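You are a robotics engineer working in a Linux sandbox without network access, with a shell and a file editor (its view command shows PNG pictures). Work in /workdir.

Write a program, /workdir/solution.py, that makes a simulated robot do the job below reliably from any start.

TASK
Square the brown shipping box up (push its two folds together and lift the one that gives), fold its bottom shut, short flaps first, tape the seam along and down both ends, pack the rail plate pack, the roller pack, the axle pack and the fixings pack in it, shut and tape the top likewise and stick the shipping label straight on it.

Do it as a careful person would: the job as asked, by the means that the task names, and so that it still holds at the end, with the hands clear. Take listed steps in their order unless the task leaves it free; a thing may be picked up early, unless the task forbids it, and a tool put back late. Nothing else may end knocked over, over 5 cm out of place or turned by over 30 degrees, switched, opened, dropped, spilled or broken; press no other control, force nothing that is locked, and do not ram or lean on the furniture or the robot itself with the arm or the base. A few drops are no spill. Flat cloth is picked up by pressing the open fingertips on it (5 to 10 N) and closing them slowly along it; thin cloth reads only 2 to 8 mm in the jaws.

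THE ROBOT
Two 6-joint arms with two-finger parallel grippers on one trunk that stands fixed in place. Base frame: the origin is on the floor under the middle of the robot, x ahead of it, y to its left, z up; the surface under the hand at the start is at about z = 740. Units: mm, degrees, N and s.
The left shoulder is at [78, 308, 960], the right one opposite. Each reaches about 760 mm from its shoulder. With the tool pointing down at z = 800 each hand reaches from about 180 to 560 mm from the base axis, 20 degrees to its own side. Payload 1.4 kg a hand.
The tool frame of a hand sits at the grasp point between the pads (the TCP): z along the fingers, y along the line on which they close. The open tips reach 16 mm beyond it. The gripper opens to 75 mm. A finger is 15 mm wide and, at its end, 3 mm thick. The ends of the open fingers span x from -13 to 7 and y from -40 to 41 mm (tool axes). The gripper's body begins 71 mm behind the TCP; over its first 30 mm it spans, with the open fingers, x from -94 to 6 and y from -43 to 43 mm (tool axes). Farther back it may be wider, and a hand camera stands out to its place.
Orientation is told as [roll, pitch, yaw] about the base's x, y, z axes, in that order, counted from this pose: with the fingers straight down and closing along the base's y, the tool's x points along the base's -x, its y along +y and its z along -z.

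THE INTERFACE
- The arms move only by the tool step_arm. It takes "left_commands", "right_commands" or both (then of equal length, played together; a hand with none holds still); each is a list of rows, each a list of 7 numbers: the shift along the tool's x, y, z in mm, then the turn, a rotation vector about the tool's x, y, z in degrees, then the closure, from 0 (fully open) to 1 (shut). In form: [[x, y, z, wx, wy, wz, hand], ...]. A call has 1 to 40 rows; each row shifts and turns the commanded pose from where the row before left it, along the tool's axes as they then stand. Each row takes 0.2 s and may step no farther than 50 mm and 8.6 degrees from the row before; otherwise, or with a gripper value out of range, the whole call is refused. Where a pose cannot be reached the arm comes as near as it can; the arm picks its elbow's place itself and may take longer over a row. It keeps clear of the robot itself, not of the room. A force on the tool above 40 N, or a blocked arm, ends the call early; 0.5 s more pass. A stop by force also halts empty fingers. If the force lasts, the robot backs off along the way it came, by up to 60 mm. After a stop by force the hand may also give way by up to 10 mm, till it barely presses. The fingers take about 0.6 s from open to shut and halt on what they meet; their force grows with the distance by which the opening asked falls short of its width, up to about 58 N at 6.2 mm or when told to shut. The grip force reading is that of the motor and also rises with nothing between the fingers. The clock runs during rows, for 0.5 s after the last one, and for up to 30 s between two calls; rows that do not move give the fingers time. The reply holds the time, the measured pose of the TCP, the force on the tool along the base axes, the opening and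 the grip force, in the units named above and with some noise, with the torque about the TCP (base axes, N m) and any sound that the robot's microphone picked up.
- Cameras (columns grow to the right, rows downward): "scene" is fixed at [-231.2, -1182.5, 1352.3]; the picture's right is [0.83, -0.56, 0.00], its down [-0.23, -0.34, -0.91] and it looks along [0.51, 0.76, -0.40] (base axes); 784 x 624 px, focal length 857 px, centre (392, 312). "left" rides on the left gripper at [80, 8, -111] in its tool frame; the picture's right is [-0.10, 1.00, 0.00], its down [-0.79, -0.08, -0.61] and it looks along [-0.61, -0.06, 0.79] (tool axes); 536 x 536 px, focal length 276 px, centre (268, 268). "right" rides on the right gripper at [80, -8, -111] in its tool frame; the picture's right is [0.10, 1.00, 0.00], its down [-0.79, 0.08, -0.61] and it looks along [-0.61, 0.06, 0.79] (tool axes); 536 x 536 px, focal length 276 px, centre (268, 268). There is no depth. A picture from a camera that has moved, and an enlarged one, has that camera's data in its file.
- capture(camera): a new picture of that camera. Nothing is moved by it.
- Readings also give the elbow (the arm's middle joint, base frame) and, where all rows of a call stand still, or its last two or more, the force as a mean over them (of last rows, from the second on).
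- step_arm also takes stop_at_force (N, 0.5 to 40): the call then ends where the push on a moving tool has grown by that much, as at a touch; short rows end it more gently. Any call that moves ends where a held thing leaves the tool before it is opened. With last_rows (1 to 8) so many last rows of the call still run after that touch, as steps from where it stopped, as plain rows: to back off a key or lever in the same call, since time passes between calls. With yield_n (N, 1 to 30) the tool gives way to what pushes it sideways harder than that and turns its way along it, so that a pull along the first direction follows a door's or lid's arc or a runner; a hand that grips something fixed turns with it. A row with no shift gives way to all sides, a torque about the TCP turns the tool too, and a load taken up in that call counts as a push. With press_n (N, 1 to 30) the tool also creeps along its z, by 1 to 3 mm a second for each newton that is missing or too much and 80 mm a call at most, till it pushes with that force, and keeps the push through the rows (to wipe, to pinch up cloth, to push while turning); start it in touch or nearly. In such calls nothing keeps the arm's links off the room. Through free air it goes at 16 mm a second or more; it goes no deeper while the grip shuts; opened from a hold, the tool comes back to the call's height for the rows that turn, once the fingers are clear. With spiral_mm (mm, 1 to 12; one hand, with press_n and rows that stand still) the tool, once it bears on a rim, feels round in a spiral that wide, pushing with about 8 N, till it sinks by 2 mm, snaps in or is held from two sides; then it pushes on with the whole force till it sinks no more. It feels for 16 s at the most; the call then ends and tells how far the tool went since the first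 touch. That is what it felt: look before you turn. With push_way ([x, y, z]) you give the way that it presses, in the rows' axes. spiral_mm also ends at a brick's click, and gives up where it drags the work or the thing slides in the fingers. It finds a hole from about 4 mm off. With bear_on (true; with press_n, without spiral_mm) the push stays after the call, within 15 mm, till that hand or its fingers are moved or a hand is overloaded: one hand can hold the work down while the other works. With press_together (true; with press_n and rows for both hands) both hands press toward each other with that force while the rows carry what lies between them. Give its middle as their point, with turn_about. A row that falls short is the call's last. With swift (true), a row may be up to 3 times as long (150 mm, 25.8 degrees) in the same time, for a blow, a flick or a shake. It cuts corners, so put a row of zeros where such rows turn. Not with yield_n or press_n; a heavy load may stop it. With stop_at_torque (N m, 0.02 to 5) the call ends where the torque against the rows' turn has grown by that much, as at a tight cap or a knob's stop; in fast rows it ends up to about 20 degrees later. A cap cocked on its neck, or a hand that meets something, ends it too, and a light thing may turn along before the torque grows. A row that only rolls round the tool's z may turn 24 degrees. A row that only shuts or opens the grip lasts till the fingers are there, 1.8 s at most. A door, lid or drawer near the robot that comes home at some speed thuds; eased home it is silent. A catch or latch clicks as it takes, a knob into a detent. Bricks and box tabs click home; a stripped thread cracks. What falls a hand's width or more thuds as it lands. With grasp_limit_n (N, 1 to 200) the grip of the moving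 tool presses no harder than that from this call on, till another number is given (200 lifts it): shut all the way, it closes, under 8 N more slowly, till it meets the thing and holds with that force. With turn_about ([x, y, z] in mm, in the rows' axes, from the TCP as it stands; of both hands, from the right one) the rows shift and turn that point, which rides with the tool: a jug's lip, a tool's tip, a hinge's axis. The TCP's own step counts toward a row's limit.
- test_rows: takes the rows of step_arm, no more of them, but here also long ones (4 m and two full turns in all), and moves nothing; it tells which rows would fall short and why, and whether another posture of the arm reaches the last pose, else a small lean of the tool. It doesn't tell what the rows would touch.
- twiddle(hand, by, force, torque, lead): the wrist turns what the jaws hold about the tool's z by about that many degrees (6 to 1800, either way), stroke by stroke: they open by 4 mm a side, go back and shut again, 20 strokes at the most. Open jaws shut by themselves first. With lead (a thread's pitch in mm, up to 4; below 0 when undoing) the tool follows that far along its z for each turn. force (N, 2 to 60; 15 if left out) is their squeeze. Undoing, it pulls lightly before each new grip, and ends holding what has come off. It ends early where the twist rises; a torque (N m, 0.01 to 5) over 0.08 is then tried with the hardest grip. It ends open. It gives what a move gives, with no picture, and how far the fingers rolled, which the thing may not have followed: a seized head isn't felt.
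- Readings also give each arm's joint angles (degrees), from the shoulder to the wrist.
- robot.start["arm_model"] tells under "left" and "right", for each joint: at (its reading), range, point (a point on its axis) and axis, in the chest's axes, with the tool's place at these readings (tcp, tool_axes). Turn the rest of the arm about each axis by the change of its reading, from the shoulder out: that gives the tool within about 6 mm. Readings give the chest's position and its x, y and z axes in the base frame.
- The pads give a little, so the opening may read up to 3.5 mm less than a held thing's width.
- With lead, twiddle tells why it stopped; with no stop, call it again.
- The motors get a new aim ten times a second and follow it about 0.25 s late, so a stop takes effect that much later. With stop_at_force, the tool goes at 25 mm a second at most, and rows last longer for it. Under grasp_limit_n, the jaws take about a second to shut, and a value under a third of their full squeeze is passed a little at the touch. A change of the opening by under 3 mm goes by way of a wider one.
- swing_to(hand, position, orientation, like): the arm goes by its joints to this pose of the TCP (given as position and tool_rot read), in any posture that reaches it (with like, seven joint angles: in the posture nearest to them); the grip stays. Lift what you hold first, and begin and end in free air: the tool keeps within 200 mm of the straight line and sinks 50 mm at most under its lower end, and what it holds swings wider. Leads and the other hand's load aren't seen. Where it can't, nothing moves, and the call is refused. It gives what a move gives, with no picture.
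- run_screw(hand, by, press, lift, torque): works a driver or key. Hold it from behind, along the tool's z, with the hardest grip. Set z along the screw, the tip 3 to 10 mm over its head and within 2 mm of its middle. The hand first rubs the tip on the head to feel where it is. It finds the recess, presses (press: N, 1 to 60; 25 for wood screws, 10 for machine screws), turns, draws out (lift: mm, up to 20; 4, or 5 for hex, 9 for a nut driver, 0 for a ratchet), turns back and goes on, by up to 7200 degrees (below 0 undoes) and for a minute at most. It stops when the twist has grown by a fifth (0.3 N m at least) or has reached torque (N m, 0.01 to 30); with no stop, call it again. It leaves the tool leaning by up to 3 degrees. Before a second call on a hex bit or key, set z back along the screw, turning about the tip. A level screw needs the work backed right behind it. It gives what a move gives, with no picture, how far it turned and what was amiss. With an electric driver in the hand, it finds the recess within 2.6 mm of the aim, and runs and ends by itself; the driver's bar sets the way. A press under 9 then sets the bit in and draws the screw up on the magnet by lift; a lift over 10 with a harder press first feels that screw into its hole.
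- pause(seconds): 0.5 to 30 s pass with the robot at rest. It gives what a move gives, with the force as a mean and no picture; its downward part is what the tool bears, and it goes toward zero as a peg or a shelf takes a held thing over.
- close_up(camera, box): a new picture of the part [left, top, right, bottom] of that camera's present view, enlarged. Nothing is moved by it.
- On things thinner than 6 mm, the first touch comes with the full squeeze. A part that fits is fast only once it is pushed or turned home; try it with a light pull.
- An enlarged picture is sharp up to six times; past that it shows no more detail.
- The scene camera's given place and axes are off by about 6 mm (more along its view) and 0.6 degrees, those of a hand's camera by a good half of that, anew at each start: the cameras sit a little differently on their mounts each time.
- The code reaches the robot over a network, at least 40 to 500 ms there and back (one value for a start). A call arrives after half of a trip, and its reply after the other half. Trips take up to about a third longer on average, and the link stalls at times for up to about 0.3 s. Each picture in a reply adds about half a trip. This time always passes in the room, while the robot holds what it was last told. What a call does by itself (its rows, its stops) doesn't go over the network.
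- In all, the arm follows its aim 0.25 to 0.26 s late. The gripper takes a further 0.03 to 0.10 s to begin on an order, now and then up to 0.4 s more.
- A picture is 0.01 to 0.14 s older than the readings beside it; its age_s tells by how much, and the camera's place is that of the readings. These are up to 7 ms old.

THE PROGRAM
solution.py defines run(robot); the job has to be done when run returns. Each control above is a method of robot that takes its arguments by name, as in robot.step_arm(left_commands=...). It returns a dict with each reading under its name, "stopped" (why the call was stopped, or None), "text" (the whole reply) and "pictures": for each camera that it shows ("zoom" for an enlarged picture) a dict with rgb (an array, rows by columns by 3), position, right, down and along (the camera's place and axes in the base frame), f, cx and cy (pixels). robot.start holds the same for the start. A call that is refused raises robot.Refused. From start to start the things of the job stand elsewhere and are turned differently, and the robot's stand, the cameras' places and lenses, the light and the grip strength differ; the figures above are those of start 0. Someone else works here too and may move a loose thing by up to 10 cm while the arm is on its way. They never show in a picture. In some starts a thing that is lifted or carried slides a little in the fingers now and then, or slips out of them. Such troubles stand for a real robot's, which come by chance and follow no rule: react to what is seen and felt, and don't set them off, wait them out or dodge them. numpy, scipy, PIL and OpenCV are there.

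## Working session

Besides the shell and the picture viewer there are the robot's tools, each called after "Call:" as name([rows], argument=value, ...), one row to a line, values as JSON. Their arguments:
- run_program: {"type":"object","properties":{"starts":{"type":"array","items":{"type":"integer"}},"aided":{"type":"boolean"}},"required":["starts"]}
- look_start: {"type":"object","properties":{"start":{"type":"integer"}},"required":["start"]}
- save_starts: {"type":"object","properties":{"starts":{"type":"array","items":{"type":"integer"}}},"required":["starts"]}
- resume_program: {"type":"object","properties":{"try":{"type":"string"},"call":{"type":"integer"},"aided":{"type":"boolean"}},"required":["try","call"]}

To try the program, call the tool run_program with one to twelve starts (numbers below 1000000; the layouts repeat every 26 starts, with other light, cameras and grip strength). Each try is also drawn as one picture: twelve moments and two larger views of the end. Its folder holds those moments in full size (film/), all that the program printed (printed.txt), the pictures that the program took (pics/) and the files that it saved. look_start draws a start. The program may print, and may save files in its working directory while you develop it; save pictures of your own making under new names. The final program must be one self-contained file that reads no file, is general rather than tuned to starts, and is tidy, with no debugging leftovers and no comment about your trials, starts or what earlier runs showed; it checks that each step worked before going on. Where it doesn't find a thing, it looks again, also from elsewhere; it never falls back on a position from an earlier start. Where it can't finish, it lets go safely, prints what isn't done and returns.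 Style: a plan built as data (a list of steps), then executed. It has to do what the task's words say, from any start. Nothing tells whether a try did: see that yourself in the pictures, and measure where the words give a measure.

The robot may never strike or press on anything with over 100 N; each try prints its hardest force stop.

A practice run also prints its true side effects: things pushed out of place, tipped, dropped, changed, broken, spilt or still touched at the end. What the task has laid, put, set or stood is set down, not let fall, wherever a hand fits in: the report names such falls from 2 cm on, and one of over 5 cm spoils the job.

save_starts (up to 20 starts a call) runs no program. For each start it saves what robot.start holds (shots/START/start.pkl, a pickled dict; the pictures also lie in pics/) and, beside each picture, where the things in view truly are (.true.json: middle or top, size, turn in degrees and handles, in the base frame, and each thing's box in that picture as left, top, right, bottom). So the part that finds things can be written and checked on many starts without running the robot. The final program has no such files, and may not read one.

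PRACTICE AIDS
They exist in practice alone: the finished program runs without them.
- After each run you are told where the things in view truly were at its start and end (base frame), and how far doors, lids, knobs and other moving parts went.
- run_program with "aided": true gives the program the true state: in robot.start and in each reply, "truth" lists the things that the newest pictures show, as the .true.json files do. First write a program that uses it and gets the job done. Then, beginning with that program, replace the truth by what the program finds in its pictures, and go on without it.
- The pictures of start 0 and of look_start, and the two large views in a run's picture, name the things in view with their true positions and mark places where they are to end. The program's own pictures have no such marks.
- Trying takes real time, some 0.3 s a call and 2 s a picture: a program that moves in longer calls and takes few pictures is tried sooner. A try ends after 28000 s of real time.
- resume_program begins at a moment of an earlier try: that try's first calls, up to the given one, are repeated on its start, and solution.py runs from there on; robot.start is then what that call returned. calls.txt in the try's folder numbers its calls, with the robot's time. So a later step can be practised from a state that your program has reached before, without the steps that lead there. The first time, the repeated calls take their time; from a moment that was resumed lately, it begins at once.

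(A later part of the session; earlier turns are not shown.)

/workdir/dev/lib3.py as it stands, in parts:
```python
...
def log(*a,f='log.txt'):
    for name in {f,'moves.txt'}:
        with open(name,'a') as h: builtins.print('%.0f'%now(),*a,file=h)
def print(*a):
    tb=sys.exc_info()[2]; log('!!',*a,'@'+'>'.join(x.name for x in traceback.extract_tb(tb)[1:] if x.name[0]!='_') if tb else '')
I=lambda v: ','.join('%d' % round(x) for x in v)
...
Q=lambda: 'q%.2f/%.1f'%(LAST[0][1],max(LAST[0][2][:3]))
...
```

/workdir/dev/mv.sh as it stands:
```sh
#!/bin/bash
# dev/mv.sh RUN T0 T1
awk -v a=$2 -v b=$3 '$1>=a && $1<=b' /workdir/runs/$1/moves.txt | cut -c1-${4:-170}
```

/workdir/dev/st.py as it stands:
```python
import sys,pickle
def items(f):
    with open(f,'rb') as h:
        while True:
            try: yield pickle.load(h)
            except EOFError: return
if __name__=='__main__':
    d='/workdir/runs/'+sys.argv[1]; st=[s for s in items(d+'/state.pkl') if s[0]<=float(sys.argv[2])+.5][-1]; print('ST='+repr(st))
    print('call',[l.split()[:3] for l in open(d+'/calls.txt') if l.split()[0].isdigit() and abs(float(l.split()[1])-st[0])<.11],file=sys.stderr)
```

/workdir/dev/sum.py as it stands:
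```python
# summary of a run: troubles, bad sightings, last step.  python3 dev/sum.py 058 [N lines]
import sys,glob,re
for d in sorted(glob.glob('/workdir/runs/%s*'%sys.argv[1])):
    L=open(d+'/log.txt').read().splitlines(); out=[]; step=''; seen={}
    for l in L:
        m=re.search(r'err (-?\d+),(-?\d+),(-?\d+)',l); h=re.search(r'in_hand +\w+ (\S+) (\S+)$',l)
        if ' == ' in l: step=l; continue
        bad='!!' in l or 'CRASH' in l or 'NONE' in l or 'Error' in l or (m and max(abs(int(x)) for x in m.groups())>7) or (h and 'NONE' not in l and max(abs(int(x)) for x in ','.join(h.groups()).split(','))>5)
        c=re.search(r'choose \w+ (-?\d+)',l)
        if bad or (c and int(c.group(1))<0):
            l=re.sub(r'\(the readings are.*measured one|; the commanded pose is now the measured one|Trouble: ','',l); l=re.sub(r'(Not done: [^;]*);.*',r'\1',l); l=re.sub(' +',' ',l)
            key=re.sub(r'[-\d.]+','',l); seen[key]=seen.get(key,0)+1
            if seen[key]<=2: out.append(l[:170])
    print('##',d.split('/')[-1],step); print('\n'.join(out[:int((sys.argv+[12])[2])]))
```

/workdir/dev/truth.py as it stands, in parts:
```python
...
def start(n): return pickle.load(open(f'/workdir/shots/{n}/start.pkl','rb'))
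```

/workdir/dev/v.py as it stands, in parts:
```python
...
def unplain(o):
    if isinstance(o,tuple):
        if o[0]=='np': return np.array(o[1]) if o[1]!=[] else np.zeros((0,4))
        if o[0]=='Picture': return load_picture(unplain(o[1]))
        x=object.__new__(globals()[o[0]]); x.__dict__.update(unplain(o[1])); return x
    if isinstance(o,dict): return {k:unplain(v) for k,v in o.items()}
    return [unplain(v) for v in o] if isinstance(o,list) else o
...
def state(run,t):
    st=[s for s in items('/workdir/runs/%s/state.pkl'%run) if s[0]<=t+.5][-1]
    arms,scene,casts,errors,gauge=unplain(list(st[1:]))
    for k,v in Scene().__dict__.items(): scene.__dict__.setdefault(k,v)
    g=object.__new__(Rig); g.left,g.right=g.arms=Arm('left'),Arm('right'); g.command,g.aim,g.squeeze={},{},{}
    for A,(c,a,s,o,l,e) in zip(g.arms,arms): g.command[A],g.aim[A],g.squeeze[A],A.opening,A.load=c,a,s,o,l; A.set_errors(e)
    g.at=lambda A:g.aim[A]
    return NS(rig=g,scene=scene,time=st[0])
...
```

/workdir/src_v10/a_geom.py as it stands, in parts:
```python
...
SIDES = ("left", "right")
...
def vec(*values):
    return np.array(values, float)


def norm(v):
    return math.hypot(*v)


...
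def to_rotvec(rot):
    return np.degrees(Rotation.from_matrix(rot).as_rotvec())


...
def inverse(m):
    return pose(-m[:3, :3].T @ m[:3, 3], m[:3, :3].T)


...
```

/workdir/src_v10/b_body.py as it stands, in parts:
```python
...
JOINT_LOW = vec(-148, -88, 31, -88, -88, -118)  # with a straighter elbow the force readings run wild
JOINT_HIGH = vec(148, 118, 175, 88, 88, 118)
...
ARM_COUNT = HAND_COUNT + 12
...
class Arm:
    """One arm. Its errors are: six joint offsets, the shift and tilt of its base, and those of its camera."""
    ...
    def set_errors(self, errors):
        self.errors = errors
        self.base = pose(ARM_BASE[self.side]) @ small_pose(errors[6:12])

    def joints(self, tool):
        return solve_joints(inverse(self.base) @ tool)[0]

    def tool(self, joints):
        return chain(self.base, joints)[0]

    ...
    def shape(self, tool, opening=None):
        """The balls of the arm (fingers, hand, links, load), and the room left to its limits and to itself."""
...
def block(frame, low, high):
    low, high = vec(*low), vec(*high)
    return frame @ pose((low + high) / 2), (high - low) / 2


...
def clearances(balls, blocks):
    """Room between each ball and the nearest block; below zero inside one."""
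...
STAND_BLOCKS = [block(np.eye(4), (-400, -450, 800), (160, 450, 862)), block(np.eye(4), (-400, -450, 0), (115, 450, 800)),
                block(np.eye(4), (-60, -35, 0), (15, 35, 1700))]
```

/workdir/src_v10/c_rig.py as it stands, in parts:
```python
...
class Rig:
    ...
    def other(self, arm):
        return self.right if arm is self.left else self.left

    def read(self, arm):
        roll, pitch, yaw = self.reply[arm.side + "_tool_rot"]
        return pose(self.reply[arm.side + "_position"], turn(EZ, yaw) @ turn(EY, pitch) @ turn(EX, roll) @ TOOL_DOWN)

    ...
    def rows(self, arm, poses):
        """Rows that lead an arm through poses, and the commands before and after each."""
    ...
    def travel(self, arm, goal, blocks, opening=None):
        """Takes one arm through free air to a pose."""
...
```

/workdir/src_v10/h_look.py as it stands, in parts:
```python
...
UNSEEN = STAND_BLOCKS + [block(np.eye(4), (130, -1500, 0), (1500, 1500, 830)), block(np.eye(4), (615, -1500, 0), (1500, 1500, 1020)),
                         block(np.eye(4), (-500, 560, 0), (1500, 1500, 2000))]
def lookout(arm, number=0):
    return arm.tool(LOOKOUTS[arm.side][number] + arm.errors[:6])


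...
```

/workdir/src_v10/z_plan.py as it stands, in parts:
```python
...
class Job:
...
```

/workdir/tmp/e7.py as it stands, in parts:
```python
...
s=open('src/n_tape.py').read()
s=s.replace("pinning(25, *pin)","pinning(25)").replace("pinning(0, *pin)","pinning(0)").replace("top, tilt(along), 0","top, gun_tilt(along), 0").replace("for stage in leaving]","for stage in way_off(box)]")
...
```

```bash
cd /workdir; python3 dev/sum.py 070 12 | cut -c1-190; grep -h ' lies ' runs/070*/log.txt | grep -v whit | awk '{print $3,$4,$7,$8,$9}' | tr '\n' ';'
```

```text
## 070_start119 1175 == see_pack fixings (1971)
434 !! the left hand has no room to hold the box @tape_seam>roll_tape_on
532 !! text right hand out of reach, approached as far as the arm can: row 3 (row 3: the arm would meet the other arm; short by 9.0 mm and 1.0 degrees)
532 !! a pose was out of reach @tape_seam>roll_tape_on>roll>move
687 !! why [q-42,35,67,45,-11,11 spare25 ball0:26 vs 2,117,42 other89] [q-25,44,70,37,-37,-120 spare-2 ball10:22 vs 2,117,42 other84]
687 !! there is no free way for the left arm @tape_seam>roll_tape_on>travel
851 !! text right hand out of reach, approached as far as the arm can: row 2 (row 2: the arm would meet the other arm; short by 9.0 mm and 1.0 degrees)
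851 !! a pose was out of reach @tape_seam>roll_tape_on>roll>move
1005 !! why [q-42,35,67,43,-11,11 spare26 ball0:26 vs 2,117,42 other85] [q-25,44,70,37,-37,-120 spare-2 ball10:22 vs 2,117,42 other84]
1005 !! there is no free way for the left arm @tape_seam>roll_tape_on>travel
1175 !! Not done: tape the bottom
## 070_start80 1105 == hands_clear (1816)
101 !! the rail plate pack is no longer where it was @clear_work_place>set_pack_aside>take_pack
1111 !! The box is packed, taped and labelled. 
## 070_start82 1271 == see_pack fixings (2155)
445 !! text right hand out of reach, approached as far as the arm can: row 1 (row 1: the arm would meet the other arm; short by 3.0 mm and 1.0 degrees)
445 !! a pose was out of reach @tape_seam>roll_tape_on>roll>move
447 !! why [q83,2,123,-22,-62,-35 spare26 ball40:7 vs 2,85,51 other42] [q-52,25,110,41,7,110 spare8 ball39:44 vs 280,450,31 other353]
447 !! there is no free way for the right arm @let_go>lay_gun_down>travel
467 !! stopped in row 1 (right hand): the force on the tool passed its limit at 40 N @let_go>lay_gun_down>jaws>move
606 !! text right hand out of reach, approached as far as the arm can: row 4 (row 4: the arm would meet the other arm; short by 8.0 mm and 1.0 degrees)
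606 !! a pose was out of reach @tape_seam>roll_tape_on>roll>move
920 !! why [q82,2,124,-24,-62,-36 spare26 ball40:6 vs 2,85,51 other34] [q-51,29,103,44,7,110 spare7 ball39:44 vs 280,450,31 other353]
920 !! there is no free way for the right arm @let_go>lay_gun_down>travel
1271 !! Not done: tape the bottom
## 070_start85 204 == let_go (472)
203 !! text left hand out of reach, approached as far as the arm can: row 3 (row 3: the arm would meet the robot's body; short by 7.0 mm and 1.0 degrees)
203 !! a pose was out of reach @square_box>raise_to>sweep>squeeze>move
204 !! text left hand out of reach, approached as far as the arm can: row 1 (row 1: the arm would meet the robot's body; short by 4.0 mm and 1.0 degrees)
204 !! it found no way there; nothing moved @let_go>anchor>call
204 !! it found no way there; nothing moved @let_go>anchor>call
205 !! Not done: square the box up
## 070_start87 1258 == hands_clear (2070)
192 !! the fold has not risen as it should @square_box>raise_to
764 in_hand axle -1,0,0 0,-8,0
764 !! the axle pack has turned in the fingers @put_in_box>check_pack_in_hand
1264 !! The box is packed, taped and labelled. 
## 070_start88 1151 == hands_clear (1867)
260 box 2 T1 367,-34,-88 s-1 0,0,0,0 err 5,-11,0 q0.06/25.1 W84 b0/1/0/0 t0/0/1/?
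848 box 2 T3 367,-137,-60 s0 90,90,0,0 err -9,9,0 q0.72/2.6 W87 b89/89/?/90 t93/83/?/?
862 box 2 T3 381,-167,-60 s0 90,90,0,0 err 4,-21,0 q0.84/4.2 W87 b89/89/90/90 t93/83/0/0
862 !! the box is no longer where it was @fold_long_flap>expect_box
1158 !! The box is packed, taped and labelled. 
## 070_start89 1297 == hands_clear (2115)
237 box 2 T1 447,-31,-92 s-8 0,0,0,0 err -4,-13,-2 q0.06/17.6 W87 b0/0/0/0 t1/0/?/?
248 !! the box is no longer where it was @fold_short_flaps>expect_box
257 box 3 T1 450,-28,-88 s-3 0,0,0,0 err -1,-10,2 q0.40/2.1 W87 b0/0/0/0 t1/0/?/0
313 box 2 T1 457,-21,-91 s0 90,90,0,0 err 4,-8,-1 q0.87/2.0 W87 b93/93/-1/-1 t1/0/?/?
475 !! why [q-43,34,68,43,-7,7 spare26 ball1:26 vs 2,117,42 other71] [q-25,37,79,34,-34,-122 spare-3 ball10:23 vs 2,117,42 other85]
475 !! there is no free way for the left arm @tape_seam>roll_tape_on>travel
776 !! stopped in row 4 (left hand): the held thing left the tool @put_in_box>take_pack>move
1121 in_hand gun -6,0,-1 0,0,0
1164 !! text right hand out of reach, approached as far as the arm can: row 6 (row 6: the arm would meet the other arm; short by 6.0 mm and 3.0 degrees)
1164 !! a pose was out of reach @tape_seam>roll_tape_on>move
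1303 !! The box is packed, taped and labelled. 
## 070_start91 1128 == hands_clear (1861)
1136 !! The box is packed, taped and labelled. 
## 070_start92 1080 == hands_clear (1777)
227 box 2 NONE q0.00/30.0 []
227 box 3 NONE q0.20/8.1 []
227 !! the box is not to be seen @turn_box>carry_box>expect_box>see_box>seek
267 box 2 T1 390,-30,-90 s-1 0,0,0,0 err -2,-8,-1 q0.08/15.1 W85 b0/0/0/0 t0/0/0/?
587 box 1 T2 384,-12,-91 s-1 0,0,0,0 err -10,8,0 q0.87/7.0 W87 b91/92/90/90 t0/0/?/0
1086 !! The box is packed, taped and labelled. 
## 070_start94 1947 == hands_clear (2982)
399 !! the near flap does not fold @fold_long_flap>push_long_flap
569 !! text right hand out of reach, approached as far as the arm can: row 3 (row 3: the arm would meet the other arm; short by 10.0 mm and 1.0 degrees)
569 !! a pose was out of reach @tape_seam>roll_tape_on>roll>move
745 !! text right hand out of reach, approached as far as the arm can: row 1 (row 1: the arm would meet the other arm; short by 4.0 mm and 1.0 degrees)
745 !! a pose was out of reach @tape_seam>roll_tape_on>roll>move
1366 box 1 T2 389,-13,-92 s-1 0,0,0,0 err -8,5,0 q0.79/8.3 W87 b91/91/90/90 t0/0/1/?
1532 !! the fingers have missed the fixings pack @put_in_box>set_pack_aside>take_pack
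1564 in_hand fixi 1,0,6 0,-24,0
1564 !! the fixings pack has turned in the fingers @put_in_box>set_pack_aside>check_pack_in_hand
1954 !! The box is packed, taped and labelled. 
## 070_start95 1264 == hands_clear (2065)
355 !! the near flap does not fold @fold_long_flap>push_long_flap
523 !! text right hand out of reach, approached as far as the arm can: row 4 (row 4: the arm would meet the other arm; short by 10.0 mm and 1.0 degrees)
523 !! a pose was out of reach @tape_seam>roll_tape_on>roll>move
709 !! stopped in row 9 (left hand): the held thing left the tool @put_in_box>set_pack_aside>travel>move
917 !! a short flap is held back @fold_short_flaps
1270 !! The box is packed, taped and labelled. 
## 070_start96 1270 == hands_clear (2051)
1280 !! The box is packed, taped and labelled. 
Not done: bottom; turn the;rail 2,2,-1 [1.8 2.1] ;roll -4,2,-1 [-4. 1.8] ;axle -3,3,-1 [-4. 1.8] ;axle 1,6,0 [-0.1 5. ];fixi -2,4,-1 [-2.2 2.9] ;Not done: bottom; turn the;Not done: box up; stand;rail -6,5,0 [-6.8 4.8] ;rail 0,4,-1 [-0.9 4.6] ;roll -4,-1,-2 [-5.3 0.2] ;axle -3,-1,-1 [-4.3 0.3] ;axle 3,6,2 [2.4 6.6] ;axle 1,3,1 [-0.4 3.5] ;fixi -3,3,-1 [-2.9 3.4] ;fixi 0,5,-1 [-1. 5.5] ;rail 0,-1,0 [-0.7 -1.8] ;roll -2,0,-1 [-2.2 -0.1] ;axle -1,-1,-1 [-1.1 -1.1] ;fixi -2,2,-1 [-2.9 1.9] ;fixi 1,5,-1 [-0.1 5. ];rail -2,1,-1 [-1.1 1.4] ;roll -4,-1,-1 [-2.9 0.3] ;axle -1,0,0 [-0.9 1.4] ;fixi -1,2,-2 [0.7 2.6] ;rail -1,1,0 [-1.4 1.2] ;roll -3,0,-1 [-2.6 0.3] ;axle -1,0,-1 [-1.6 0.3] ;fixi -2,3,0 [-1.6 2.5] ;rail 1,0,0 [1. 0.9] ;roll -1,1,0 [-2.2 2.3] ;axle -2,-1,0 [-4.1 1.2] ;fixi -1,2,0 [-1.1 3.5] ;rail 0,3,0 [-1.2 2. ];roll -4,1,-2 [-5.6 1.6] ;axle -3,2,-2 [-4.6 2.7] ;axle 3,4,-1 [1.3 4. ];fixi -1,5,-1 [-1.8 3.9] ;rail -1,-2,-1 [-0.3 -1.2] ;roll -3,-2,0 [-2.3 -0.7] ;axle -2,0,-1 [-1.4 1.4] ;fixi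 -3,2,0 [-1.8 2.4] ;fixi 0,5,-1 [1.1 4.6] ;rail 0,2,-1 [-0.6 1. ];roll -3,1,0 [-3.5 1.4] ;axle 0,0,0 [-0.5 0.5] ;fixi -6,1,0 [-5.3 0.4] ;fixi 1,5,0 [0.6 4.5] ;
```

```bash
cd /workdir; grep -h ' pin ' runs/069*/log.txt | awk '{printf "%s %s; ",$3,$4}'; echo; for d in runs/070*; do echo $d $(grep ' pin \|would meet\|free way for the left' $d/log.txt | awk '{if($2=="pin") printf "%s:%s %s; ",$1,$3,$4; else printf "X%s; ",$1}'); done; dev/mv.sh 070_start82 425 447 150; dev/mv.sh 070_start119 515 533 150; dev/mv.sh 070_start85 190 205 200
```

```text
5 -50,73,36,-22,43; 27 -50,76,50,-34,-90; 13 -49,74,47,-31,28; 22 -50,76,50,-32,-85; 4 -50,64,38,-26,43; 27 -47,74,50,-36,-91; 2 -50,70,39,-23,43; 27 -47,74,50,-36,-91; 14 -50,75,50,-27,-94; 27 -50,76,50,-33,-87; 10 -50,76,50,-24,-80; 12 -50,76,39,-24,42; 27 -48,74,49,-35,-87; 14 -50,76,50,-26,-88; 27 -50,76,50,-34,-90; 9 -50,69,50,-32,28; 25 -50,76,50,-33,-86; 14 -50,76,50,-27,-89; 15 -50,72,50,-28,-88; 22 -50,76,50,-34,-83; 17 -50,76,50,-27,-89; 27 -49,73,48,-35,-87; 
runs/070_start119 434:-13 -50,76,50,-37,31; 474:-10 -50,72,46,-18,42; X532; 646:-10 -50,70,45,-19,45; X687; 793:-10 -50,69,45,-19,42; X851; 964:-11 -50,69,45,-19,45; X1005; 1110:-11 -50,69,45,-19,45; X1150;
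runs/070_start80 464:18 -50,75,50,-29,-89; 948:27 -50,76,49,-34,-88;
runs/070_start82 391:4 -50,76,50,-24,-96; X445; 553:7 -50,74,50,-22,-85; X606; 709:6 -50,74,50,-22,-85; X761; 866:6 -50,74,50,-22,-85; X919; 1031:6 -50,74,50,-22,-85; X1084; 1190:6 -50,74,50,-22,-85; X1242;
runs/070_start85 X203; X204; X204; X205;
runs/070_start87 493:9 -50,70,44,-30,32; 1073:27 -48,75,50,-35,-90;
runs/070_start88 449:13 -50,75,50,-28,-100; 981:27 -50,76,50,-33,-87;
runs/070_start89 439:0 -50,72,41,-23,38; X475; 575:15 -50,75,50,-25,-85; 1106:12 -50,73,50,-24,-85; X1164;
runs/070_start91 428:10 -50,76,42,-28,32; 948:27 -50,75,49,-34,-88;
runs/070_start92 445:12 -50,76,50,-27,-102; 923:26 -50,76,50,-33,-88;
runs/070_start94 510:-1 -50,67,37,-21,45; X569; 684:2 -50,67,40,-25,40; X745; 865:2 -50,67,40,-25,39; X925; 1041:1 -49,70,41,-23,40; X1101; 1217:7 -50,68,47,-30,30; 1780:25 -49,76,50,-32,-87;
runs/070_start95 464:2 -50,70,39,-24,40; X523; 1093:20 -50,76,50,-29,-89;
runs/070_start96 512:3 -50,64,39,-26,39; 1098:27 -47,74,50,-36,-91;
425 roll R 65,0,198 F0,1,1  heard: rip
426 roll R 32,-1,197 F1,-1,0  heard: rip
429 roll_tape L -66,4,213 F-1,0,-1 
430 travel L -53,74,222 F-1,-1,0 | t0/?/0/? 392,-178,876,-62
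433 roll_tape L -55,73,190 F-1,-1,12 
433 == check_gun_in_hand (817)
433   in_hand  gun 0,0,0 0,0,0
435 roll R -7,-6,196 F1,0,3  heard: rip
438 roll R -34,-5,195 F1,0,3  heard: rip
440 roll R -69,-2,196 F2,-1,2  heard: rip, rip
443 roll R -101,-1,197 F2,0,1  heard: rip
444 roll R -136,4,187 F0,0,-3  heard: rip
445 roll R -145,2,171 F1,-1,-4 
445 !! text right hand out of reach, approached as far as the arm can: row 1 (row 1: the arm would meet the other arm; short by 3.0 mm and 1.0 degrees
445 !! Trouble: a pose was out of reach @tape_seam>roll_tape_on>roll>move
445 == let_go (844)
447 let_go L -53,73,195 F0,0,1 R -145,3,168 F0,0,-3 
447 !! why [q83,2,123,-22,-62,-35 spare26 ball40:7 vs 2,85,51 other42] [q-52,25,110,41,7,110 spare8 ball39:44 vs 280,450,31 other353]
447 !! Trouble: there is no free way for the right arm @let_go>lay_gun_down>travel
447 == let_go (850)
518 travel L -51,72,224 F-1,0,0 
521 roll_tape L -54,72,189 F-3,-2,9 
521 == check_gun_in_hand (928)
521   in_hand  gun 0,0,0 0,0,0
523 roll R -4,-3,197 F1,1,2  heard: rip
526 roll R -38,-5,196 F1,-1,1  heard: rip
529 roll R -68,-6,197 F1,0,1  heard: rip
531 roll R -101,-4,197 F1,0,3 | 483,-143,876,-59 heard: rip
532 roll R -106,-3,196 F1,-1,1 | 483,-144,876,-59
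532 !! text right hand out of reach, approached as far as the arm can: row 3 (row 3: the arm would meet the other arm; short by 9.0 mm and 1.0 degrees
532 !! Trouble: a pose was out of reach @tape_seam>roll_tape_on>roll>move
532 == let_go (951)
192 travel R 222,-29,64 F0,1,0 | t0/0/0/?
192   box 3 T0 396,-303,-70 s88 0,0,0,0 err -1,0,0 q0.95/1.3 W2 b0/0/0/0 t0/0/0/?
195 square_bo L -126,-30,8 F-1,0,1 R 303,-29,2 F2,1,1 | t0/0/?/? 397,-303,747,-70
199 squeeze L -123,-27,4 F-11,0,7 R 280,-23,44 F14,0,0 | W16 399,-297,767,-69
203 squeeze L -125,-28,4 F-6,1,4 R 273,-28,64 F11,0,3 | W23 396,-294,777,-70
203 !! text left hand out of reach, approached as far as the arm can: row 3 (row 3: the arm would meet the robot's body; short by 7.0 mm and 1.0 degrees)
203 !! Trouble: a pose was out of reach @square_box>raise_to>sweep>squeeze>move
203 == let_go (468)
204 let_go L -209,-28,4 F-11,0,6 R 188,-28,65 F8,0,0 | 396,-294,778,-70
204 !! text left hand out of reach, approached as far as the arm can: row 1 (row 1: the arm would meet the robot's body; short by 4.0 mm and 1.0 degrees)
204 !! Trouble: it found no way there; nothing moved @let_go>anchor>call
204 == let_go (470)
204 let_go L -209,-28,4 F-9,0,4 R 189,-28,66 F7,0,1 
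204 !! text left hand out of reach, approached as far as the arm can: row 1 (row 1: the arm would meet the robot's body; short by 4.0 mm and 1.0 degrees)
204 !! Trouble: it found no way there; nothing moved @let_go>anchor>call
204 == let_go (472)
205 let_go L -209,-28,4 F-8,0,4 R 189,-28,65 F3,-2,1 
205 !! text left hand out of reach, approached as far as the arm can: row 1 (row 1: the arm would meet the robot's body; short by 4.0 mm and 1.0 degrees)
205 !! Trouble: it found no way there; nothing moved @let_go>anchor>call
205 !! Not done: square the box up; stand the box bottom up; fold the bottom's short flaps; turn the box for shutting its bottom; fold the bottom's far long flap; fold the bottom's near long flap; tap
```

```bash
cd /workdir && cat > dev/meet.py <<'E'
# nearest ball pairs of commanded poses at "would meet" events and the closest accepted ones
exec(open('/workdir/dev/v.py').read())
NOM={s:Arm(s) for s in SIDES}
for A in NOM.values(): A.set_errors(np.zeros(18))
def shapes(st):
    arms=unplain(st[1]); return [NOM[s].shape(a[0],a[3])[0][:ARM_COUNT] for s,a in zip(SIDES,arms)]
def pairs(L,R,n=3):
    D=np.linalg.norm(L[:,None,:3]-R[:,:3],axis=2)-L[:,3:]-R[:,3]
    return [(int(i//ARM_COUNT),int(i%ARM_COUNT),int(D.flat[i])) for i in np.argsort(D,axis=None)[:n]]
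if __name__=='__main__':
  for d in sorted(sum((glob.glob('/workdir/runs/%s*'%r) for r in sys.argv[1:]),[])):
    ts=[int(l.split()[0]) for l in open(d+'/log.txt') if 'would meet the other' in l]
    S=list(items(d+'/state.pkl')); ok=[]
    for st in S:
        p=pairs(*shapes(st))
        if any(abs(st[0]-t)<=.5 for t in ts): print(d[-11:],'X',int(st[0]),p)
        else: ok.append((p[0][2],int(st[0]),p))
    print(d[-11:],'ok',[o[1:2]+(o[2][:2],) for o in sorted(ok)[:3]])
E
python3 dev/meet.py 069 070 | cut -c1-170
```

```text
69_start101 ok [(673, [(35, 16, 21), (35, 17, 30)]), (672, [(35, 16, 28), (35, 17, 39)]), (1292, [(36, 16, 32), (36, 17, 39)])]
69_start116 X 988 [(35, 23, 33), (32, 2, 36), (35, 16, 42)]
69_start116 ok [(979, [(36, 16, 34), (36, 17, 39)]), (990, [(35, 23, 38), (35, 16, 40)]), (511, [(35, 16, 43), (35, 17, 50)])]
069_start76 X 470 [(32, 2, 35), (32, 0, 40), (32, 3, 44)]
069_start76 X 471 [(32, 2, 38), (32, 0, 43), (32, 6, 44)]
069_start76 X 472 [(32, 2, 41), (32, 6, 45), (35, 23, 46)]
069_start76 ok [(462, [(35, 16, 19), (35, 17, 22)]), (460, [(35, 16, 29), (35, 17, 38)]), (463, [(35, 17, 31), (35, 16, 33)])]
069_start77 ok [(494, [(35, 16, 13), (35, 17, 21)]), (493, [(35, 16, 22), (35, 17, 37)]), (495, [(35, 16, 26), (35, 17, 29)])]
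069_start78 X 548 [(32, 2, 36), (32, 6, 37), (31, 3, 40)]
069_start78 ok [(539, [(35, 16, 31), (35, 17, 36)]), (538, [(35, 16, 40), (35, 17, 47)]), (865, [(29, 16, 40), (29, 10, 44)])]
069_start79 X 492 [(32, 2, 24), (32, 0, 29), (32, 6, 31)]
069_start79 ok [(484, [(35, 17, 19), (35, 16, 21)]), (483, [(35, 16, 29), (35, 17, 36)]), (485, [(35, 17, 30), (35, 16, 36)])]
069_start81 ok [(488, [(35, 16, 26), (35, 17, 34)]), (487, [(35, 16, 34), (35, 17, 44)]), (489, [(35, 16, 38), (35, 17, 39)])]
069_start83 X 569 [(32, 2, 35), (32, 6, 39), (32, 3, 41)]
069_start83 ok [(560, [(35, 16, 27), (35, 17, 33)]), (558, [(35, 16, 36), (35, 17, 44)]), (1119, [(36, 16, 40), (36, 17, 47)])]
069_start84 ok [(498, [(35, 16, 27), (35, 17, 39)]), (970, [(32, 2, 32), (32, 0, 36)]), (961, [(36, 16, 33), (35, 17, 36)])]
069_start86 X 493 [(32, 6, 36), (31, 3, 36), (31, 2, 37)]
069_start86 ok [(485, [(35, 16, 32), (35, 17, 33)]), (484, [(35, 16, 42), (31, 3, 44)]), (486, [(35, 17, 42), (35, 16, 49)])]
069_start97 ok [(1042, [(36, 16, 28), (35, 17, 32)]), (509, [(35, 16, 30), (35, 17, 38)]), (1040, [(35, 17, 38), (36, 16, 40)])]
069_start98 ok [(563, [(35, 16, 27), (35, 17, 33)]), (571, [(32, 2, 31), (32, 0, 33)]), (562, [(35, 16, 36), (35, 17, 43)])]
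70_start119 X 532 [(33, 16, 20), (33, 17, 28), (32, 10, 33)]
70_start119 X 851 [(33, 16, 25), (31, 2, 34), (32, 10, 35)]
70_start119 ok [(534, [(32, 16, 33), (33, 16, 36)]), (531, [(33, 16, 36), (32, 16, 39)]), (850, [(33, 16, 36), (31, 2, 40)])]
070_start80 ok [(517, [(31, 3, 49), (35, 17, 53)]), (408, [(3, 0, 50), (3, 1, 51)]), (409, [(1, 0, 51), (3, 0, 51)])]
070_start82 X 444 [(35, 16, 25), (35, 23, 35), (33, 17, 42)]
070_start82 X 445 [(35, 16, 18), (35, 23, 31), (35, 17, 34)]
070_start82 X 605 [(35, 16, 22), (35, 23, 32), (35, 17, 40)]
070_start82 X 760 [(35, 16, 21), (35, 23, 31), (35, 17, 40)]
070_start82 X 918 [(35, 16, 18), (35, 23, 33), (35, 17, 33)]
070_start82 X 1083 [(35, 16, 23), (35, 23, 33), (33, 17, 41)]
070_start82 X 1242 [(35, 16, 22), (35, 23, 31), (33, 17, 40)]
070_start82 ok [(917, [(35, 16, 25), (35, 23, 36)]), (920, [(35, 16, 36), (35, 23, 45)]), (447, [(35, 16, 37), (35, 23, 47)])]
070_start85 ok [(25, [(25, 38, 175), (25, 39, 177)]), (60, [(22, 30, 184), (24, 30, 196)]), (12, [(29, 38, 189), (29, 39, 191)])]
070_start87 ok [(550, [(35, 16, 23), (35, 17, 26)]), (549, [(35, 16, 31), (35, 17, 42)]), (551, [(35, 17, 35), (35, 16, 36)])]
070_start88 ok [(506, [(35, 16, 23), (35, 17, 29)]), (505, [(35, 16, 31), (35, 17, 39)]), (1037, [(36, 16, 33), (36, 17, 35)])]
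070_start89 X 1164 [(35, 16, 12), (35, 23, 22), (33, 17, 22)]
070_start89 ok [(1156, [(35, 17, 5), (35, 16, 15)]), (1155, [(35, 17, 19), (35, 16, 25)]), (1157, [(35, 17, 20), (35, 24, 27)])]
070_start91 ok [(491, [(35, 16, 25), (35, 17, 35)]), (490, [(35, 16, 34), (35, 17, 46)]), (492, [(35, 16, 36), (35, 17, 40)])]
070_start92 ok [(499, [(35, 16, 24), (35, 17, 36)]), (497, [(35, 16, 31), (35, 17, 44)]), (975, [(36, 16, 33), (35, 17, 38)])]
070_start94 X 569 [(35, 16, 24), (33, 17, 33), (35, 23, 33)]
070_start94 X 745 [(35, 16, 21), (35, 17, 33), (35, 23, 36)]
070_start94 X 924 [(35, 16, 19), (35, 17, 31), (35, 23, 34)]
070_start94 X 1100 [(35, 16, 19), (35, 17, 30), (35, 23, 34)]
070_start94 ok [(923, [(35, 16, 25), (35, 17, 37)]), (1276, [(35, 16, 25), (35, 17, 36)]), (744, [(35, 16, 26), (35, 17, 39)])]
070_start95 X 523 [(35, 16, 28), (33, 17, 35), (35, 23, 40)]
070_start95 ok [(1147, [(35, 17, 20), (35, 16, 29)]), (908, [(17, 24, 31), (24, 17, 31)]), (1146, [(35, 17, 33), (35, 16, 40)])]
070_start96 ok [(581, [(35, 16, 23), (35, 17, 31)]), (579, [(35, 16, 27), (35, 17, 38)]), (582, [(35, 16, 33), (35, 17, 35)])]
```

```bash
cd /workdir && cat dev/exp.sh && cat > tmp/gen.py <<'E'
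exec(open('/workdir/dev/meet.py').read().split("if __name__")[0])
out=[]
for run,t in (('070_start82',443),('070_start119',529),('070_start94',567),('069_start79',492),('070_start85',203)):
    st=[s for s in items('/workdir/runs/%s/state.pkl'%run) if s[0]<=t+.5][-1]; arms=unplain(st[1])
    out.append([NOM[s].joints(a[0]).round(1).tolist() for s,a in zip(SIDES,arms)])
print(out)
E
python3 tmp/gen.py; grep -rn "test_rows" dev/*.py | head -3
```

```text
#!/bin/bash
# usage: dev/exp.sh [TRY TIME] < extra code   (when resuming: defines ST and prints the call number)
cd /workdir; cat > dev/cur_exp.py; ( cat src/[a-z]_*.py dev/lib3.py; [ -n "$1" ] && python3 dev/st.py $1 $2; cat dev/cur_exp.py ) > solution.py; python3 -c "import solution" && echo built
[[[-36.0, 39.3, 81.2, 32.1, -31.4, 5.7], [77.8, -8.4, 125.7, -18.9, -56.9, -32.1]], [[-25.1, 48.1, 75.9, 37.9, -29.5, -116.7], [51.1, -4.5, 116.5, -5.7, -28.4, -24.8]], [[-27.0, 37.4, 88.4, 40.7, -27.1, -117.2], [62.0, -9.4, 119.8, -7.6, -36.7, -24.4]], [[-30.5, 31.4, 94.3, 23.5, -28.8, -13.7], [78.9, -3.3, 114.9, -18.0, -49.1, -24.6]], [[-51.4, 43.7, 125.0, -40.0, -14.9, -83.2], [-26.3, 36.7, 99.3, 49.5, 25.5, -40.6]]]
```

```bash
cd /workdir && dev/exp.sh <<'E'
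CFG=np.array([[[-36.0, 39.3, 81.2, 32.1, -31.4, 5.7], [77.8, -8.4, 125.7, -18.9, -56.9, -32.1]], [[-25.1, 48.1, 75.9, 37.9, -29.5, -100], [51.1, -4.5, 116.5, -5.7, -28.4, -24.8]], [[-27.0, 37.4, 88.4, 40.7, -27.1, -100], [62.0, -9.4, 119.8, -7.6, -36.7, -24.4]], [[-30.5, 31.4, 94.3, 23.5, -28.8, -13.7], [78.9, -3.3, 114.9, -18.0, -49.1, -24.6]]])
def run(robot):
    job=Job(robot); g=job.rig; rng=np.random.default_rng(int(abs(robot.start['left_position'][0]*10))); out=[]
    for A in g.arms: A.set_errors(np.zeros(18))
    def go(qs):
        for A,q in zip(g.arms,qs): g.travel(A,A.tool(np.array(q,float)),UNSEEN[:3]+[block(np.eye(4),(130,-1500,0),(1500,1500,830))],0 if A is g.left else 20)
    def probe(kind,q0,q1,arms):
        kw={}; Q=np.linspace(q0,q1,39)
        for i in arms:
            A=g.arms[i]; T=g.command[A]; rows=[]
            for q in [(A.joints(T)+Q[0,i])/2,*Q[:,i]]:
                N=A.tool(q); s=inverse(T)@N; rows.append([*map(float,s[:3,3]),*map(float,to_rotvec(s[:3,:3])),1-A.opening/75]); T=N
            kw[A.side+'_commands']=rows
        try: t=robot.test_rows(**kw)['text']
        except robot.Refused as e: t='REFUSED %s'%e
        out.append((kind,Q,t))
    lo,hi=JOINT_LOW+3,JOINT_HIGH-3
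    go([(-12,25,85,35,-30,-40),(50,-8,115,-10,-45,-28)])
    for k in range(130):
        c=CFG[k%4]+rng.normal(0,1,(2,6))*(4,5,6,10,10,20)*(1 if k<80 else 2); d=np.zeros((2,6)); d[0,0]=-1
        probe('arms',np.clip(c-12*d,lo,hi),np.clip(c+14*d,lo,hi),(0,1))
    g.travel(g.right,lookout(g.right),UNSEEN[:3]); g.travel(g.left,g.left.tool(vec(-40,15,120,-30,-10,-60)),UNSEEN[:3])
    for k in range(60):
        c=np.array([[-51.4, 43.7, 125.0, -40.0, -14.9, -83.2]]*2)+rng.normal(0,1,(2,6))*(0,8,10,15,15,25); d=np.zeros((2,6)); d[0,0]=-1
        probe('body',np.clip(c-22*d,lo,hi),np.clip(c+18*d,lo,hi),(0,))
    pickle.dump(out,open('oracle.pkl','wb'))
E
```

```text
built
```

Call:
run_program(starts=[2,7], aided=true)

```text
start 2: the program ran to its end; ended at 24 s after 195 calls; force stops 0; side effects: none; picture: runs/071_start2/film.png
truly, at the start (base frame, mm): brown shipping box middle [428.0, -150.0, 742.0], turned -75.0 degrees; rail plate pack middle [421.0, 72.0, 754.0], turned 174.0 degrees; brown shipping box inside top [385.0, -162.0, 828.0], turned -75.0 degrees; roller pack middle [397.0, 161.0, 755.0], turned 19.0 degrees; axle pack middle [502.0, 164.0, 751.0], turned 88.0 degrees; fixings pack middle [419.0, 299.0, 757.0], turned 63.0 degrees; shipping label middle [655.0, 160.0, 815.0], turned -70.0 degrees; brown shipping box left bottom flap middle [332.0, -140.0, 749.0], turned to 0.0 degrees (shut 90.0, open 0.0); brown shipping box front bottom flap middle [338.0, -175.0, 742.0], turned to 0.0 degrees (shut 90.0, open 0.0); brown shipping box left wall middle [419.0, -116.0, 749.0], turned to 2.0 degrees (shut 90.0, open 0.0); brown shipping box left top flap middle [506.0, -93.0, 749.0], turned to 0.0 degrees (shut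 90.0, open 0.0); brown shipping box front top flap middle [519.0, -126.0, 742.0], turned to 0.0 degrees (shut 90.0, open 0.0); brown shipping box back bottom flap middle [382.0, -339.0, 752.0], turned to 0.0 degrees (shut 90.0, open 0.0); brown shipping box back wall middle [473.0, -314.0, 752.0], turned to 178.0 degrees (shut 90.0, open 0.0); brown shipping box right bottom flap middle [395.0, -372.0, 745.0], turned to -0.0 degrees (shut 90.0, open 0.0); brown shipping box right wall middle [482.0, -348.0, 745.0], turned to 2.0 degrees (shut 90.0, open 0.0)
truly, at the end (base frame, mm): brown shipping box middle [428.0, -150.0, 742.0], turned -75.0 degrees; rail plate pack middle [421.0, 72.0, 754.0], turned 174.0 degrees; brown shipping box inside top [385.0, -162.0, 828.0], turned -75.0 degrees; roller pack middle [397.0, 161.0, 755.0], turned 19.0 degrees; axle pack middle [502.0, 164.0, 751.0], turned 88.0 degrees; fixings pack middle [419.0, 299.0, 757.0], turned 63.0 degrees; shipping label middle [655.0, 160.0, 815.0], turned -70.0 degrees; brown shipping box left wall middle [419.0, -116.0, 749.0], turned to 2.0 degrees (shut 90.0, open 0.0); brown shipping box left top flap middle [506.0, -93.0, 749.0], turned to 0.0 degrees (shut 90.0, open 0.0); brown shipping box left bottom flap middle [332.0, -140.0, 749.0], turned to 0.0 degrees (shut 90.0, open 0.0); brown shipping box front top flap middle [519.0, -126.0, 742.0], turned to 0.0 degrees (shut 90.0, open 0.0); brown shipping box front bottom flap middle [338.0, -175.0, 742.0], turned to 0.0 degrees (shut 90.0, open 0.0); brown shipping box back wall middle [473.0, -314.0, 752.0], turned to 178.0 degrees (shut 90.0, open 0.0); brown shipping box back top flap middle [563.0, -290.0, 752.0], turned to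 0.0 degrees (shut 90.0, open 0.0); brown shipping box back bottom flap middle [382.0, -339.0, 752.0], turned to 0.0 degrees (shut 90.0, open 0.0); brown shipping box right wall middle [482.0, -348.0, 745.0], turned to 2.0 degrees (shut 90.0, open 0.0)
truly, parts that move: brown shipping box left bottom flap turns from 90 (shut) to 0 (open) degrees: 0 at the start, 0 to 0 on the way, 0 at the end; brown shipping box front bottom flap turns from 90 (shut) to 0 (open) degrees: 0 at the start, 0 to 0 on the way, 0 at the end; brown shipping box left wall turns from 90 (shut) to 0 (open) degrees: 2 at the start, 2 to 2 on the way, 2 at the end; brown shipping box left top flap turns from 90 (shut) to 0 (open) degrees: 0 at the start, 0 to 0 on the way, 0 at the end; brown shipping box front top flap turns from 90 (shut) to 0 (open) degrees: 0 at the start, 0 to 0 on the way, 0 at the end; brown shipping box back bottom flap turns from 90 (shut) to 0 (open) degrees: 0 at the start, 0 to 0 on the way, 0 at the end; brown shipping box back wall turns from 90 (shut) to 0 (open) degrees: 178 at the start, 178 to 178 on the way, 178 at the end; brown shipping box right bottom flap turns from 90 (shut) to 0 (open) degrees: -0 at the start, -0 to -0 on the way, -0 at the end

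start 7: the program ran to its end; ended at 84 s after 195 calls; force stops 0; side effects: none; picture: runs/071_start7/film.png
truly, at the start (base frame, mm): brown shipping box middle [364.0, -220.0, 742.0], turned -69.0 degrees; rail plate pack middle [393.0, 31.0, 754.0], turned 88.0 degrees; brown shipping box inside top [322.0, -236.0, 828.0], turned -69.0 degrees; roller pack middle [429.0, 211.0, 755.0], turned -3.0 degrees; axle pack middle [494.0, -21.0, 751.0], turned 89.0 degrees; fixings pack middle [303.0, 26.0, 757.0], turned 63.0 degrees; shipping label middle [566.0, 98.0, 815.0], turned -91.0 degrees; brown shipping box left wall middle [352.0, -187.0, 749.0], turned to 2.0 degrees (shut 90.0, open 0.0); brown shipping box left bottom flap middle [268.0, -219.0, 749.0], turned to 0.0 degrees (shut 90.0, open 0.0); brown shipping box front bottom flap middle [276.0, -253.0, 742.0], turned to 0.0 degrees (shut 90.0, open 0.0); brown shipping box left top flap middle [436.0, -156.0, 749.0], turned to 0.0 degrees (shut 90.0, open 0.0); brown shipping box front top flap middle [452.0, -187.0, 742.0], turned to 0.0 degrees (shut 90.0, open 0.0); brown shipping box back wall middle [424.0, -379.0, 752.0], turned to 178.0 degrees (shut 90.0, open 0.0); brown shipping box back bottom flap middle [336.0, -412.0, 752.0], turned to 0.0 degrees (shut 90.0, open 0.0); brown shipping box back top flap middle [512.0, -346.0, 752.0], turned to 0.0 degrees (shut 90.0, open 0.0); brown shipping box right wall middle [436.0, -412.0, 745.0], turned to 2.0 degrees (shut 90.0, open 0.0)
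truly, at the end (base frame, mm): rail plate pack middle [393.0, 31.0, 754.0], turned 88.0 degrees; brown shipping box inside top [322.0, -236.0, 828.0], turned -69.0 degrees; roller pack middle [429.0, 211.0, 755.0], turned -3.0 degrees; axle pack middle [494.0, -21.0, 751.0], turned 89.0 degrees; fixings pack middle [303.0, 26.0, 757.0], turned 63.0 degrees; shipping label middle [566.0, 98.0, 815.0], turned -91.0 degrees; brown shipping box left top flap middle [436.0, -156.0, 749.0], turned to 0.0 degrees (shut 90.0, open 0.0); brown shipping box front top flap middle [452.0, -187.0, 742.0], turned to 0.0 degrees (shut 90.0, open 0.0); brown shipping box left wall middle [352.0, -187.0, 749.0], turned to 2.0 degrees (shut 90.0, open 0.0); brown shipping box left bottom flap middle [268.0, -219.0, 749.0], turned to 0.0 degrees (shut 90.0, open 0.0); label feeder middle [592.0, 98.0, 777.0], turned -91.0 degrees; brown shipping box front bottom flap middle [276.0, -253.0, 742.0], turned to 0.0 degrees (shut 90.0, open 0.0); brown shipping box back bottom flap middle [336.0, -412.0, 752.0], turned to 0.0 degrees (shut 90.0, open 0.0); brown shipping box back top flap middle [512.0, -346.0, 752.0], turned to 0.0 degrees (shut 90.0, open 0.0); brown shipping box right bottom flap middle [352.0, -444.0, 745.0], turned to -0.0 degrees (shut 90.0, open 0.0); brown shipping box back wall middle [424.0, -379.0, 752.0], turned to 178.0 degrees (shut 90.0, open 0.0)
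truly, parts that move: brown shipping box left wall turns from 90 (shut) to 0 (open) degrees: 2 at the start, 2 to 2 on the way, 2 at the end; brown shipping box left bottom flap turns from 90 (shut) to 0 (open) degrees: 0 at the start, 0 to 0 on the way, 0 at the end; brown shipping box front bottom flap turns from 90 (shut) to 0 (open) degrees: 0 at the start, 0 to 0 on the way, 0 at the end; brown shipping box left top flap turns from 90 (shut) to 0 (open) degrees: 0 at the start, 0 to 0 on the way, 0 at the end; brown shipping box front top flap turns from 90 (shut) to 0 (open) degrees: 0 at the start, 0 to 0 on the way, 0 at the end; brown shipping box back wall turns from 90 (shut) to 0 (open) degrees: 178 at the start, 178 to 178 on the way, 178 at the end; brown shipping box back bottom flap turns from 90 (shut) to 0 (open) degrees: 0 at the start, 0 to 0 on the way, 0 at the end; brown shipping box back top flap turns from 90 (shut) to 0 (open) degrees: 0 at the start, 0 to 0 on the way, 0 at the end
```

```bash
cd /workdir && python3 - <<'E'
import pickle
O=pickle.load(open('runs/071_start2/oracle.pkl','rb'))
for k in (0,1,2,3,131,132): print(O[k][0],O[k][2][:420].replace('\n',' | '),'\n')
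E
```

```text
arms left hand would fall short: row 24, 25, 26, 27, 28, 29, 30, 31, 32, 33, 34, 35, 36, 37, 38, 39, 40 (row 24: the arm would meet the other arm; short by 4.0 mm and 1.0 degrees; no clear posture reaches the last pose from here; it does with the tool turned by [-14.0, 1.0, 6.0] degrees about the base axes) 

arms left hand would fall short: row 31, 32, 33, 34, 35, 36, 37, 38, 39, 40 (row 31: the arm would meet the other arm; short by 6.0 mm and 1.0 degrees; another posture of the arm reaches the last pose) 

arms left hand would fall short: row 34, 35, 36, 37, 38, 39, 40 (row 34: the arm would meet the other arm; short by 7.0 mm and 1.0 degrees; another posture of the arm reaches the last pose) 

arms every row is in reach 

body left hand would fall short: row 25, 26, 27, 28, 29, 30, 31, 32, 33, 34, 35, 36, 37, 38, 39, 40 (row 25: the arm would meet the robot's body; short by 4.0 mm and 1.0 degrees; no clear posture reaches the last pose from here; it does with the tool turned by [23.0, 15.0, -12.0] degrees about the base axes) 

body left hand would fall short: row 28, 29, 30, 31, 32, 33, 34, 35, 36, 37, 38, 39, 40 (row 28: the arm would meet the robot's body; short by 4.0 mm and 1.0 degrees; no clear posture reaches the last pose from here) 
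```

```bash
cd /workdir && cat > dev/orc.py <<'E'
exec(open('/workdir/dev/meet.py').read().split("if __name__")[0])
import collections
O=sum((pickle.load(open('/workdir/runs/071_start%d/oracle.pkl'%n,'rb')) for n in (2,7)),[])
B={'arms':[],'body':[]}; FREE={'arms':[],'body':[]}; other=collections.Counter()
for kind,Q,t in O:
    m=re.findall(r'\(row (\d+): ([^;]*);',t)
    if not m: FREE[kind].append(Q[-1]); continue
    r,why=min((int(a),b) for a,b in m)
    if 'would meet' in why and r>3: B[kind].append((Q[r-2]+Q[r-3])/2)
    else: other[why[:30],min(r,4)]+=1
def sh(q): return [NOM[s].shape(NOM[s].tool(x),o)[0] for s,x,o in zip(SIDES,q,(0,20))]
E
cat > tmp/t4.py <<'E'
exec(open('/workdir/dev/orc.py').read())
print({k:len(v) for k,v in B.items()},{k:len(v) for k,v in FREE.items()},other)
G=collections.defaultdict(list); M=np.full((40,40),999.)
for q in B['arms']:
    L,R=sh(q); p=pairs(L,R)[0]; G[p[:2]].append(p[2])
    M=np.minimum(M,np.linalg.norm(L[:,None,:3]-R[:,:3],axis=2)-L[:,3:]-R[:,3])
for k,v in sorted(G.items()): print(k,sorted(v))
print('min per left',M.min(1).round()); print('min per right',M.min(0).round())
for q in B['body'][:30]:
    L=sh(q)[0]; c=clearances(L,STAND_BLOCKS); o=np.argsort(c)[:3]; print(I(q[0]),[(int(i),int(c[i]),I(L[i])) for i in o[:2]])
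E
python3 tmp/t4.py | cut -c1-200
```

```text
{'arms': 131, 'body': 97} {'arms': 124, 'body': 21} Counter({('the arm would meet the other a', 2): 3, ('the arm would meet the other a', 3): 2, ("the arm would meet the robot's", 2): 2})
(20, 1) [10]
(25, 13) [3]
(25, 21) [-16]
(25, 22) [-12]
(25, 27) [-6, -1]
(26, 25) [-7]
(29, 3) [-7]
(30, 0) [10, 11, 11]
(30, 2) [6, 6, 7, 7, 7, 7, 7, 8, 8, 9, 10, 11, 11]
(30, 3) [7, 7, 8, 9]
(30, 6) [7]
(30, 10) [4]
(30, 16) [-1]
(30, 17) [-2, 1]
(30, 25) [1]
(31, 0) [7, 8, 8, 9, 10, 10]
(31, 1) [5, 20]
(31, 2) [1, 1, 7, 7, 12, 19, 20, 31]
(31, 3) [0, 5, 6, 7]
(31, 16) [-1, 6, 10, 13]
(31, 17) [-1, 2, 10]
(31, 21) [1]
(31, 23) [8]
(31, 24) [7]
(31, 25) [-5, 34]
(32, 0) [2, 8, 19, 22, 24, 25]
(32, 1) [8, 9]
(32, 2) [6, 18, 25, 46]
(32, 3) [9, 14, 25]
(32, 8) [5, 8]
(32, 12) [4, 8]
(32, 16) [-6]
(32, 17) [-1]
(32, 21) [0]
(32, 23) [3, 7, 9, 9]
(32, 24) [7, 9, 14]
(32, 25) [-2]
(32, 29) [-9]
(33, 0) [12, 19, 40]
(33, 2) [14, 36]
(33, 12) [6]
(33, 16) [41, 46, 48, 50, 55]
(33, 17) [26, 30]
(33, 25) [0]
(34, 0) [36, 38]
(34, 16) [46]
(34, 23) [31]
(35, 0) [15, 34]
(35, 2) [21, 31, 45, 49, 50]
(35, 16) [21, 24, 29, 29, 31, 32]
(35, 17) [19]
(35, 23) [44]
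(36, 2) [8]
min per left [ 80.  79.  81.  80.  61.  60.  68.  67.  42.  37.  62.  59.  29.  14.  55.  46.  86.  84.   8.  -0.   3.  38.   7.  50.  50. -17.  -7.  -5.   8.  -8.  -2.  -5.  -9.
   1.  18.  16.   9.  39.  92. 132.]
min per right [  2.  -1.   2.  -8.   6.   7.   2.  -3.  -5.   9.   5.   8.  -2.  -1.   9.  14.  -6.  -2.  -8.  14.  34. -17. -13.   3.   7.  -7.   7.  -6.  19.  -9.  86. 134. 171.
 217. 267. 265. 239. 200. 167. 128.]
-55,57,130,-30,-19,-69 [(25, -35, '98,15,764,19'), (26, 5, '130,15,750,9')]
-53,39,123,-30,-7,-71 [(25, -1, '178,-73,850,19'), (26, 43, '212,-69,849,9')]
-56,50,116,-13,5,-90 [(25, 0, '175,-101,787,19'), (26, 39, '204,-85,780,9')]
-48,42,134,-13,5,-97 [(25, 7, '186,-28,797,19'), (26, 42, '210,-4,789,9')]
-60,47,125,-47,10,-107 [(25, -1, '177,-143,855,19'), (30, 24, '211,34,906,42')]
-53,46,128,-42,-9,-103 [(25, 6, '186,-91,860,19'), (26, 44, '213,-78,844,9')]
-49,49,135,-48,-11,-100 [(25, 3, '183,-48,832,19'), (30, 33, '232,103,884,42')]
-50,44,119,-17,-15,-69 [(25, -2, '177,-42,832,19'), (26, 40, '210,-40,823,9')]
-45,41,135,-35,-9,-63 [(25, 0, '179,9,803,19'), (26, 43, '213,14,801,9')]
-54,54,127,-58,-15,-111 [(25, 2, '182,-92,862,19'), (30, 28, '230,65,870,42')]
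-69,43,109,-21,-8,-112 [(21, 9, '186,-163,833,16'), (12, 16, '188,-196,840,11')]
-66,37,126,-24,-6,-103 [(27, -4, '164,-98,860,9'), (26, 4, '133,-109,876,9')]
-36,61,130,-25,-48,-78 [(25, 3, '183,60,821,19'), (26, 34, '203,63,793,9')]
-60,40,138,-52,8,-49 [(25, 0, '134,-19,772,19'), (26, 6, '165,-21,785,9')]
-51,32,130,-33,-6,-66 [(25, -2, '177,-43,860,19'), (26, 42, '211,-40,862,9')]
-51,52,136,-41,-11,-115 [(25, 4, '183,-53,821,19'), (30, 17, '219,104,872,42')]
-39,50,132,-16,-34,-84 [(25, 5, '184,23,843,19'), (26, 36, '206,34,818,9')]
-51,46,134,-43,-15,-111 [(25, 8, '187,-66,864,19'), (30, 37, '231,89,897,42')]
-57,55,101,-19,-13,-61 [(25, -1, '178,-110,798,19'), (26, 42, '212,-115,797,9')]
-49,40,140,-52,-4,-88 [(25, 0, '179,-42,845,19'), (26, 41, '211,-29,838,9')]
-59,50,132,-44,-2,-73 [(25, -19, '115,-43,772,19'), (30, 2, '199,65,884,42')]
-53,38,125,-26,-4,-88 [(25, 3, '182,-88,867,19'), (26, 44, '214,-76,858,9')]
-60,43,130,-50,-32,-115 [(21, 6, '183,-87,826,16'), (12, 11, '182,-118,841,11')]
-43,50,133,-22,-26,-94 [(25, 7, '187,-5,830,19'), (26, 38, '208,10,807,9')]
-55,45,117,-30,-5,-72 [(25, 0, '179,-97,828,19'), (26, 43, '213,-93,827,9')]
-40,36,142,-27,3,-64 [(25, -1, '176,48,794,19'), (26, 39, '208,60,793,9')]
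-65,46,119,-34,-20,-108 [(27, 2, '172,-123,862,9'), (21, 9, '185,-118,800,16')]
-64,43,131,-55,-22,-97 [(27, -6, '155,-81,865,9'), (12, 2, '173,-120,822,11')]
-54,52,115,-41,-16,-74 [(25, 0, '179,-94,818,19'), (26, 44, '213,-94,815,9')]
-56,53,124,-31,-36,-115 [(25, -4, '164,-78,876,19'), (26, 11, '180,-70,847,9')]
```

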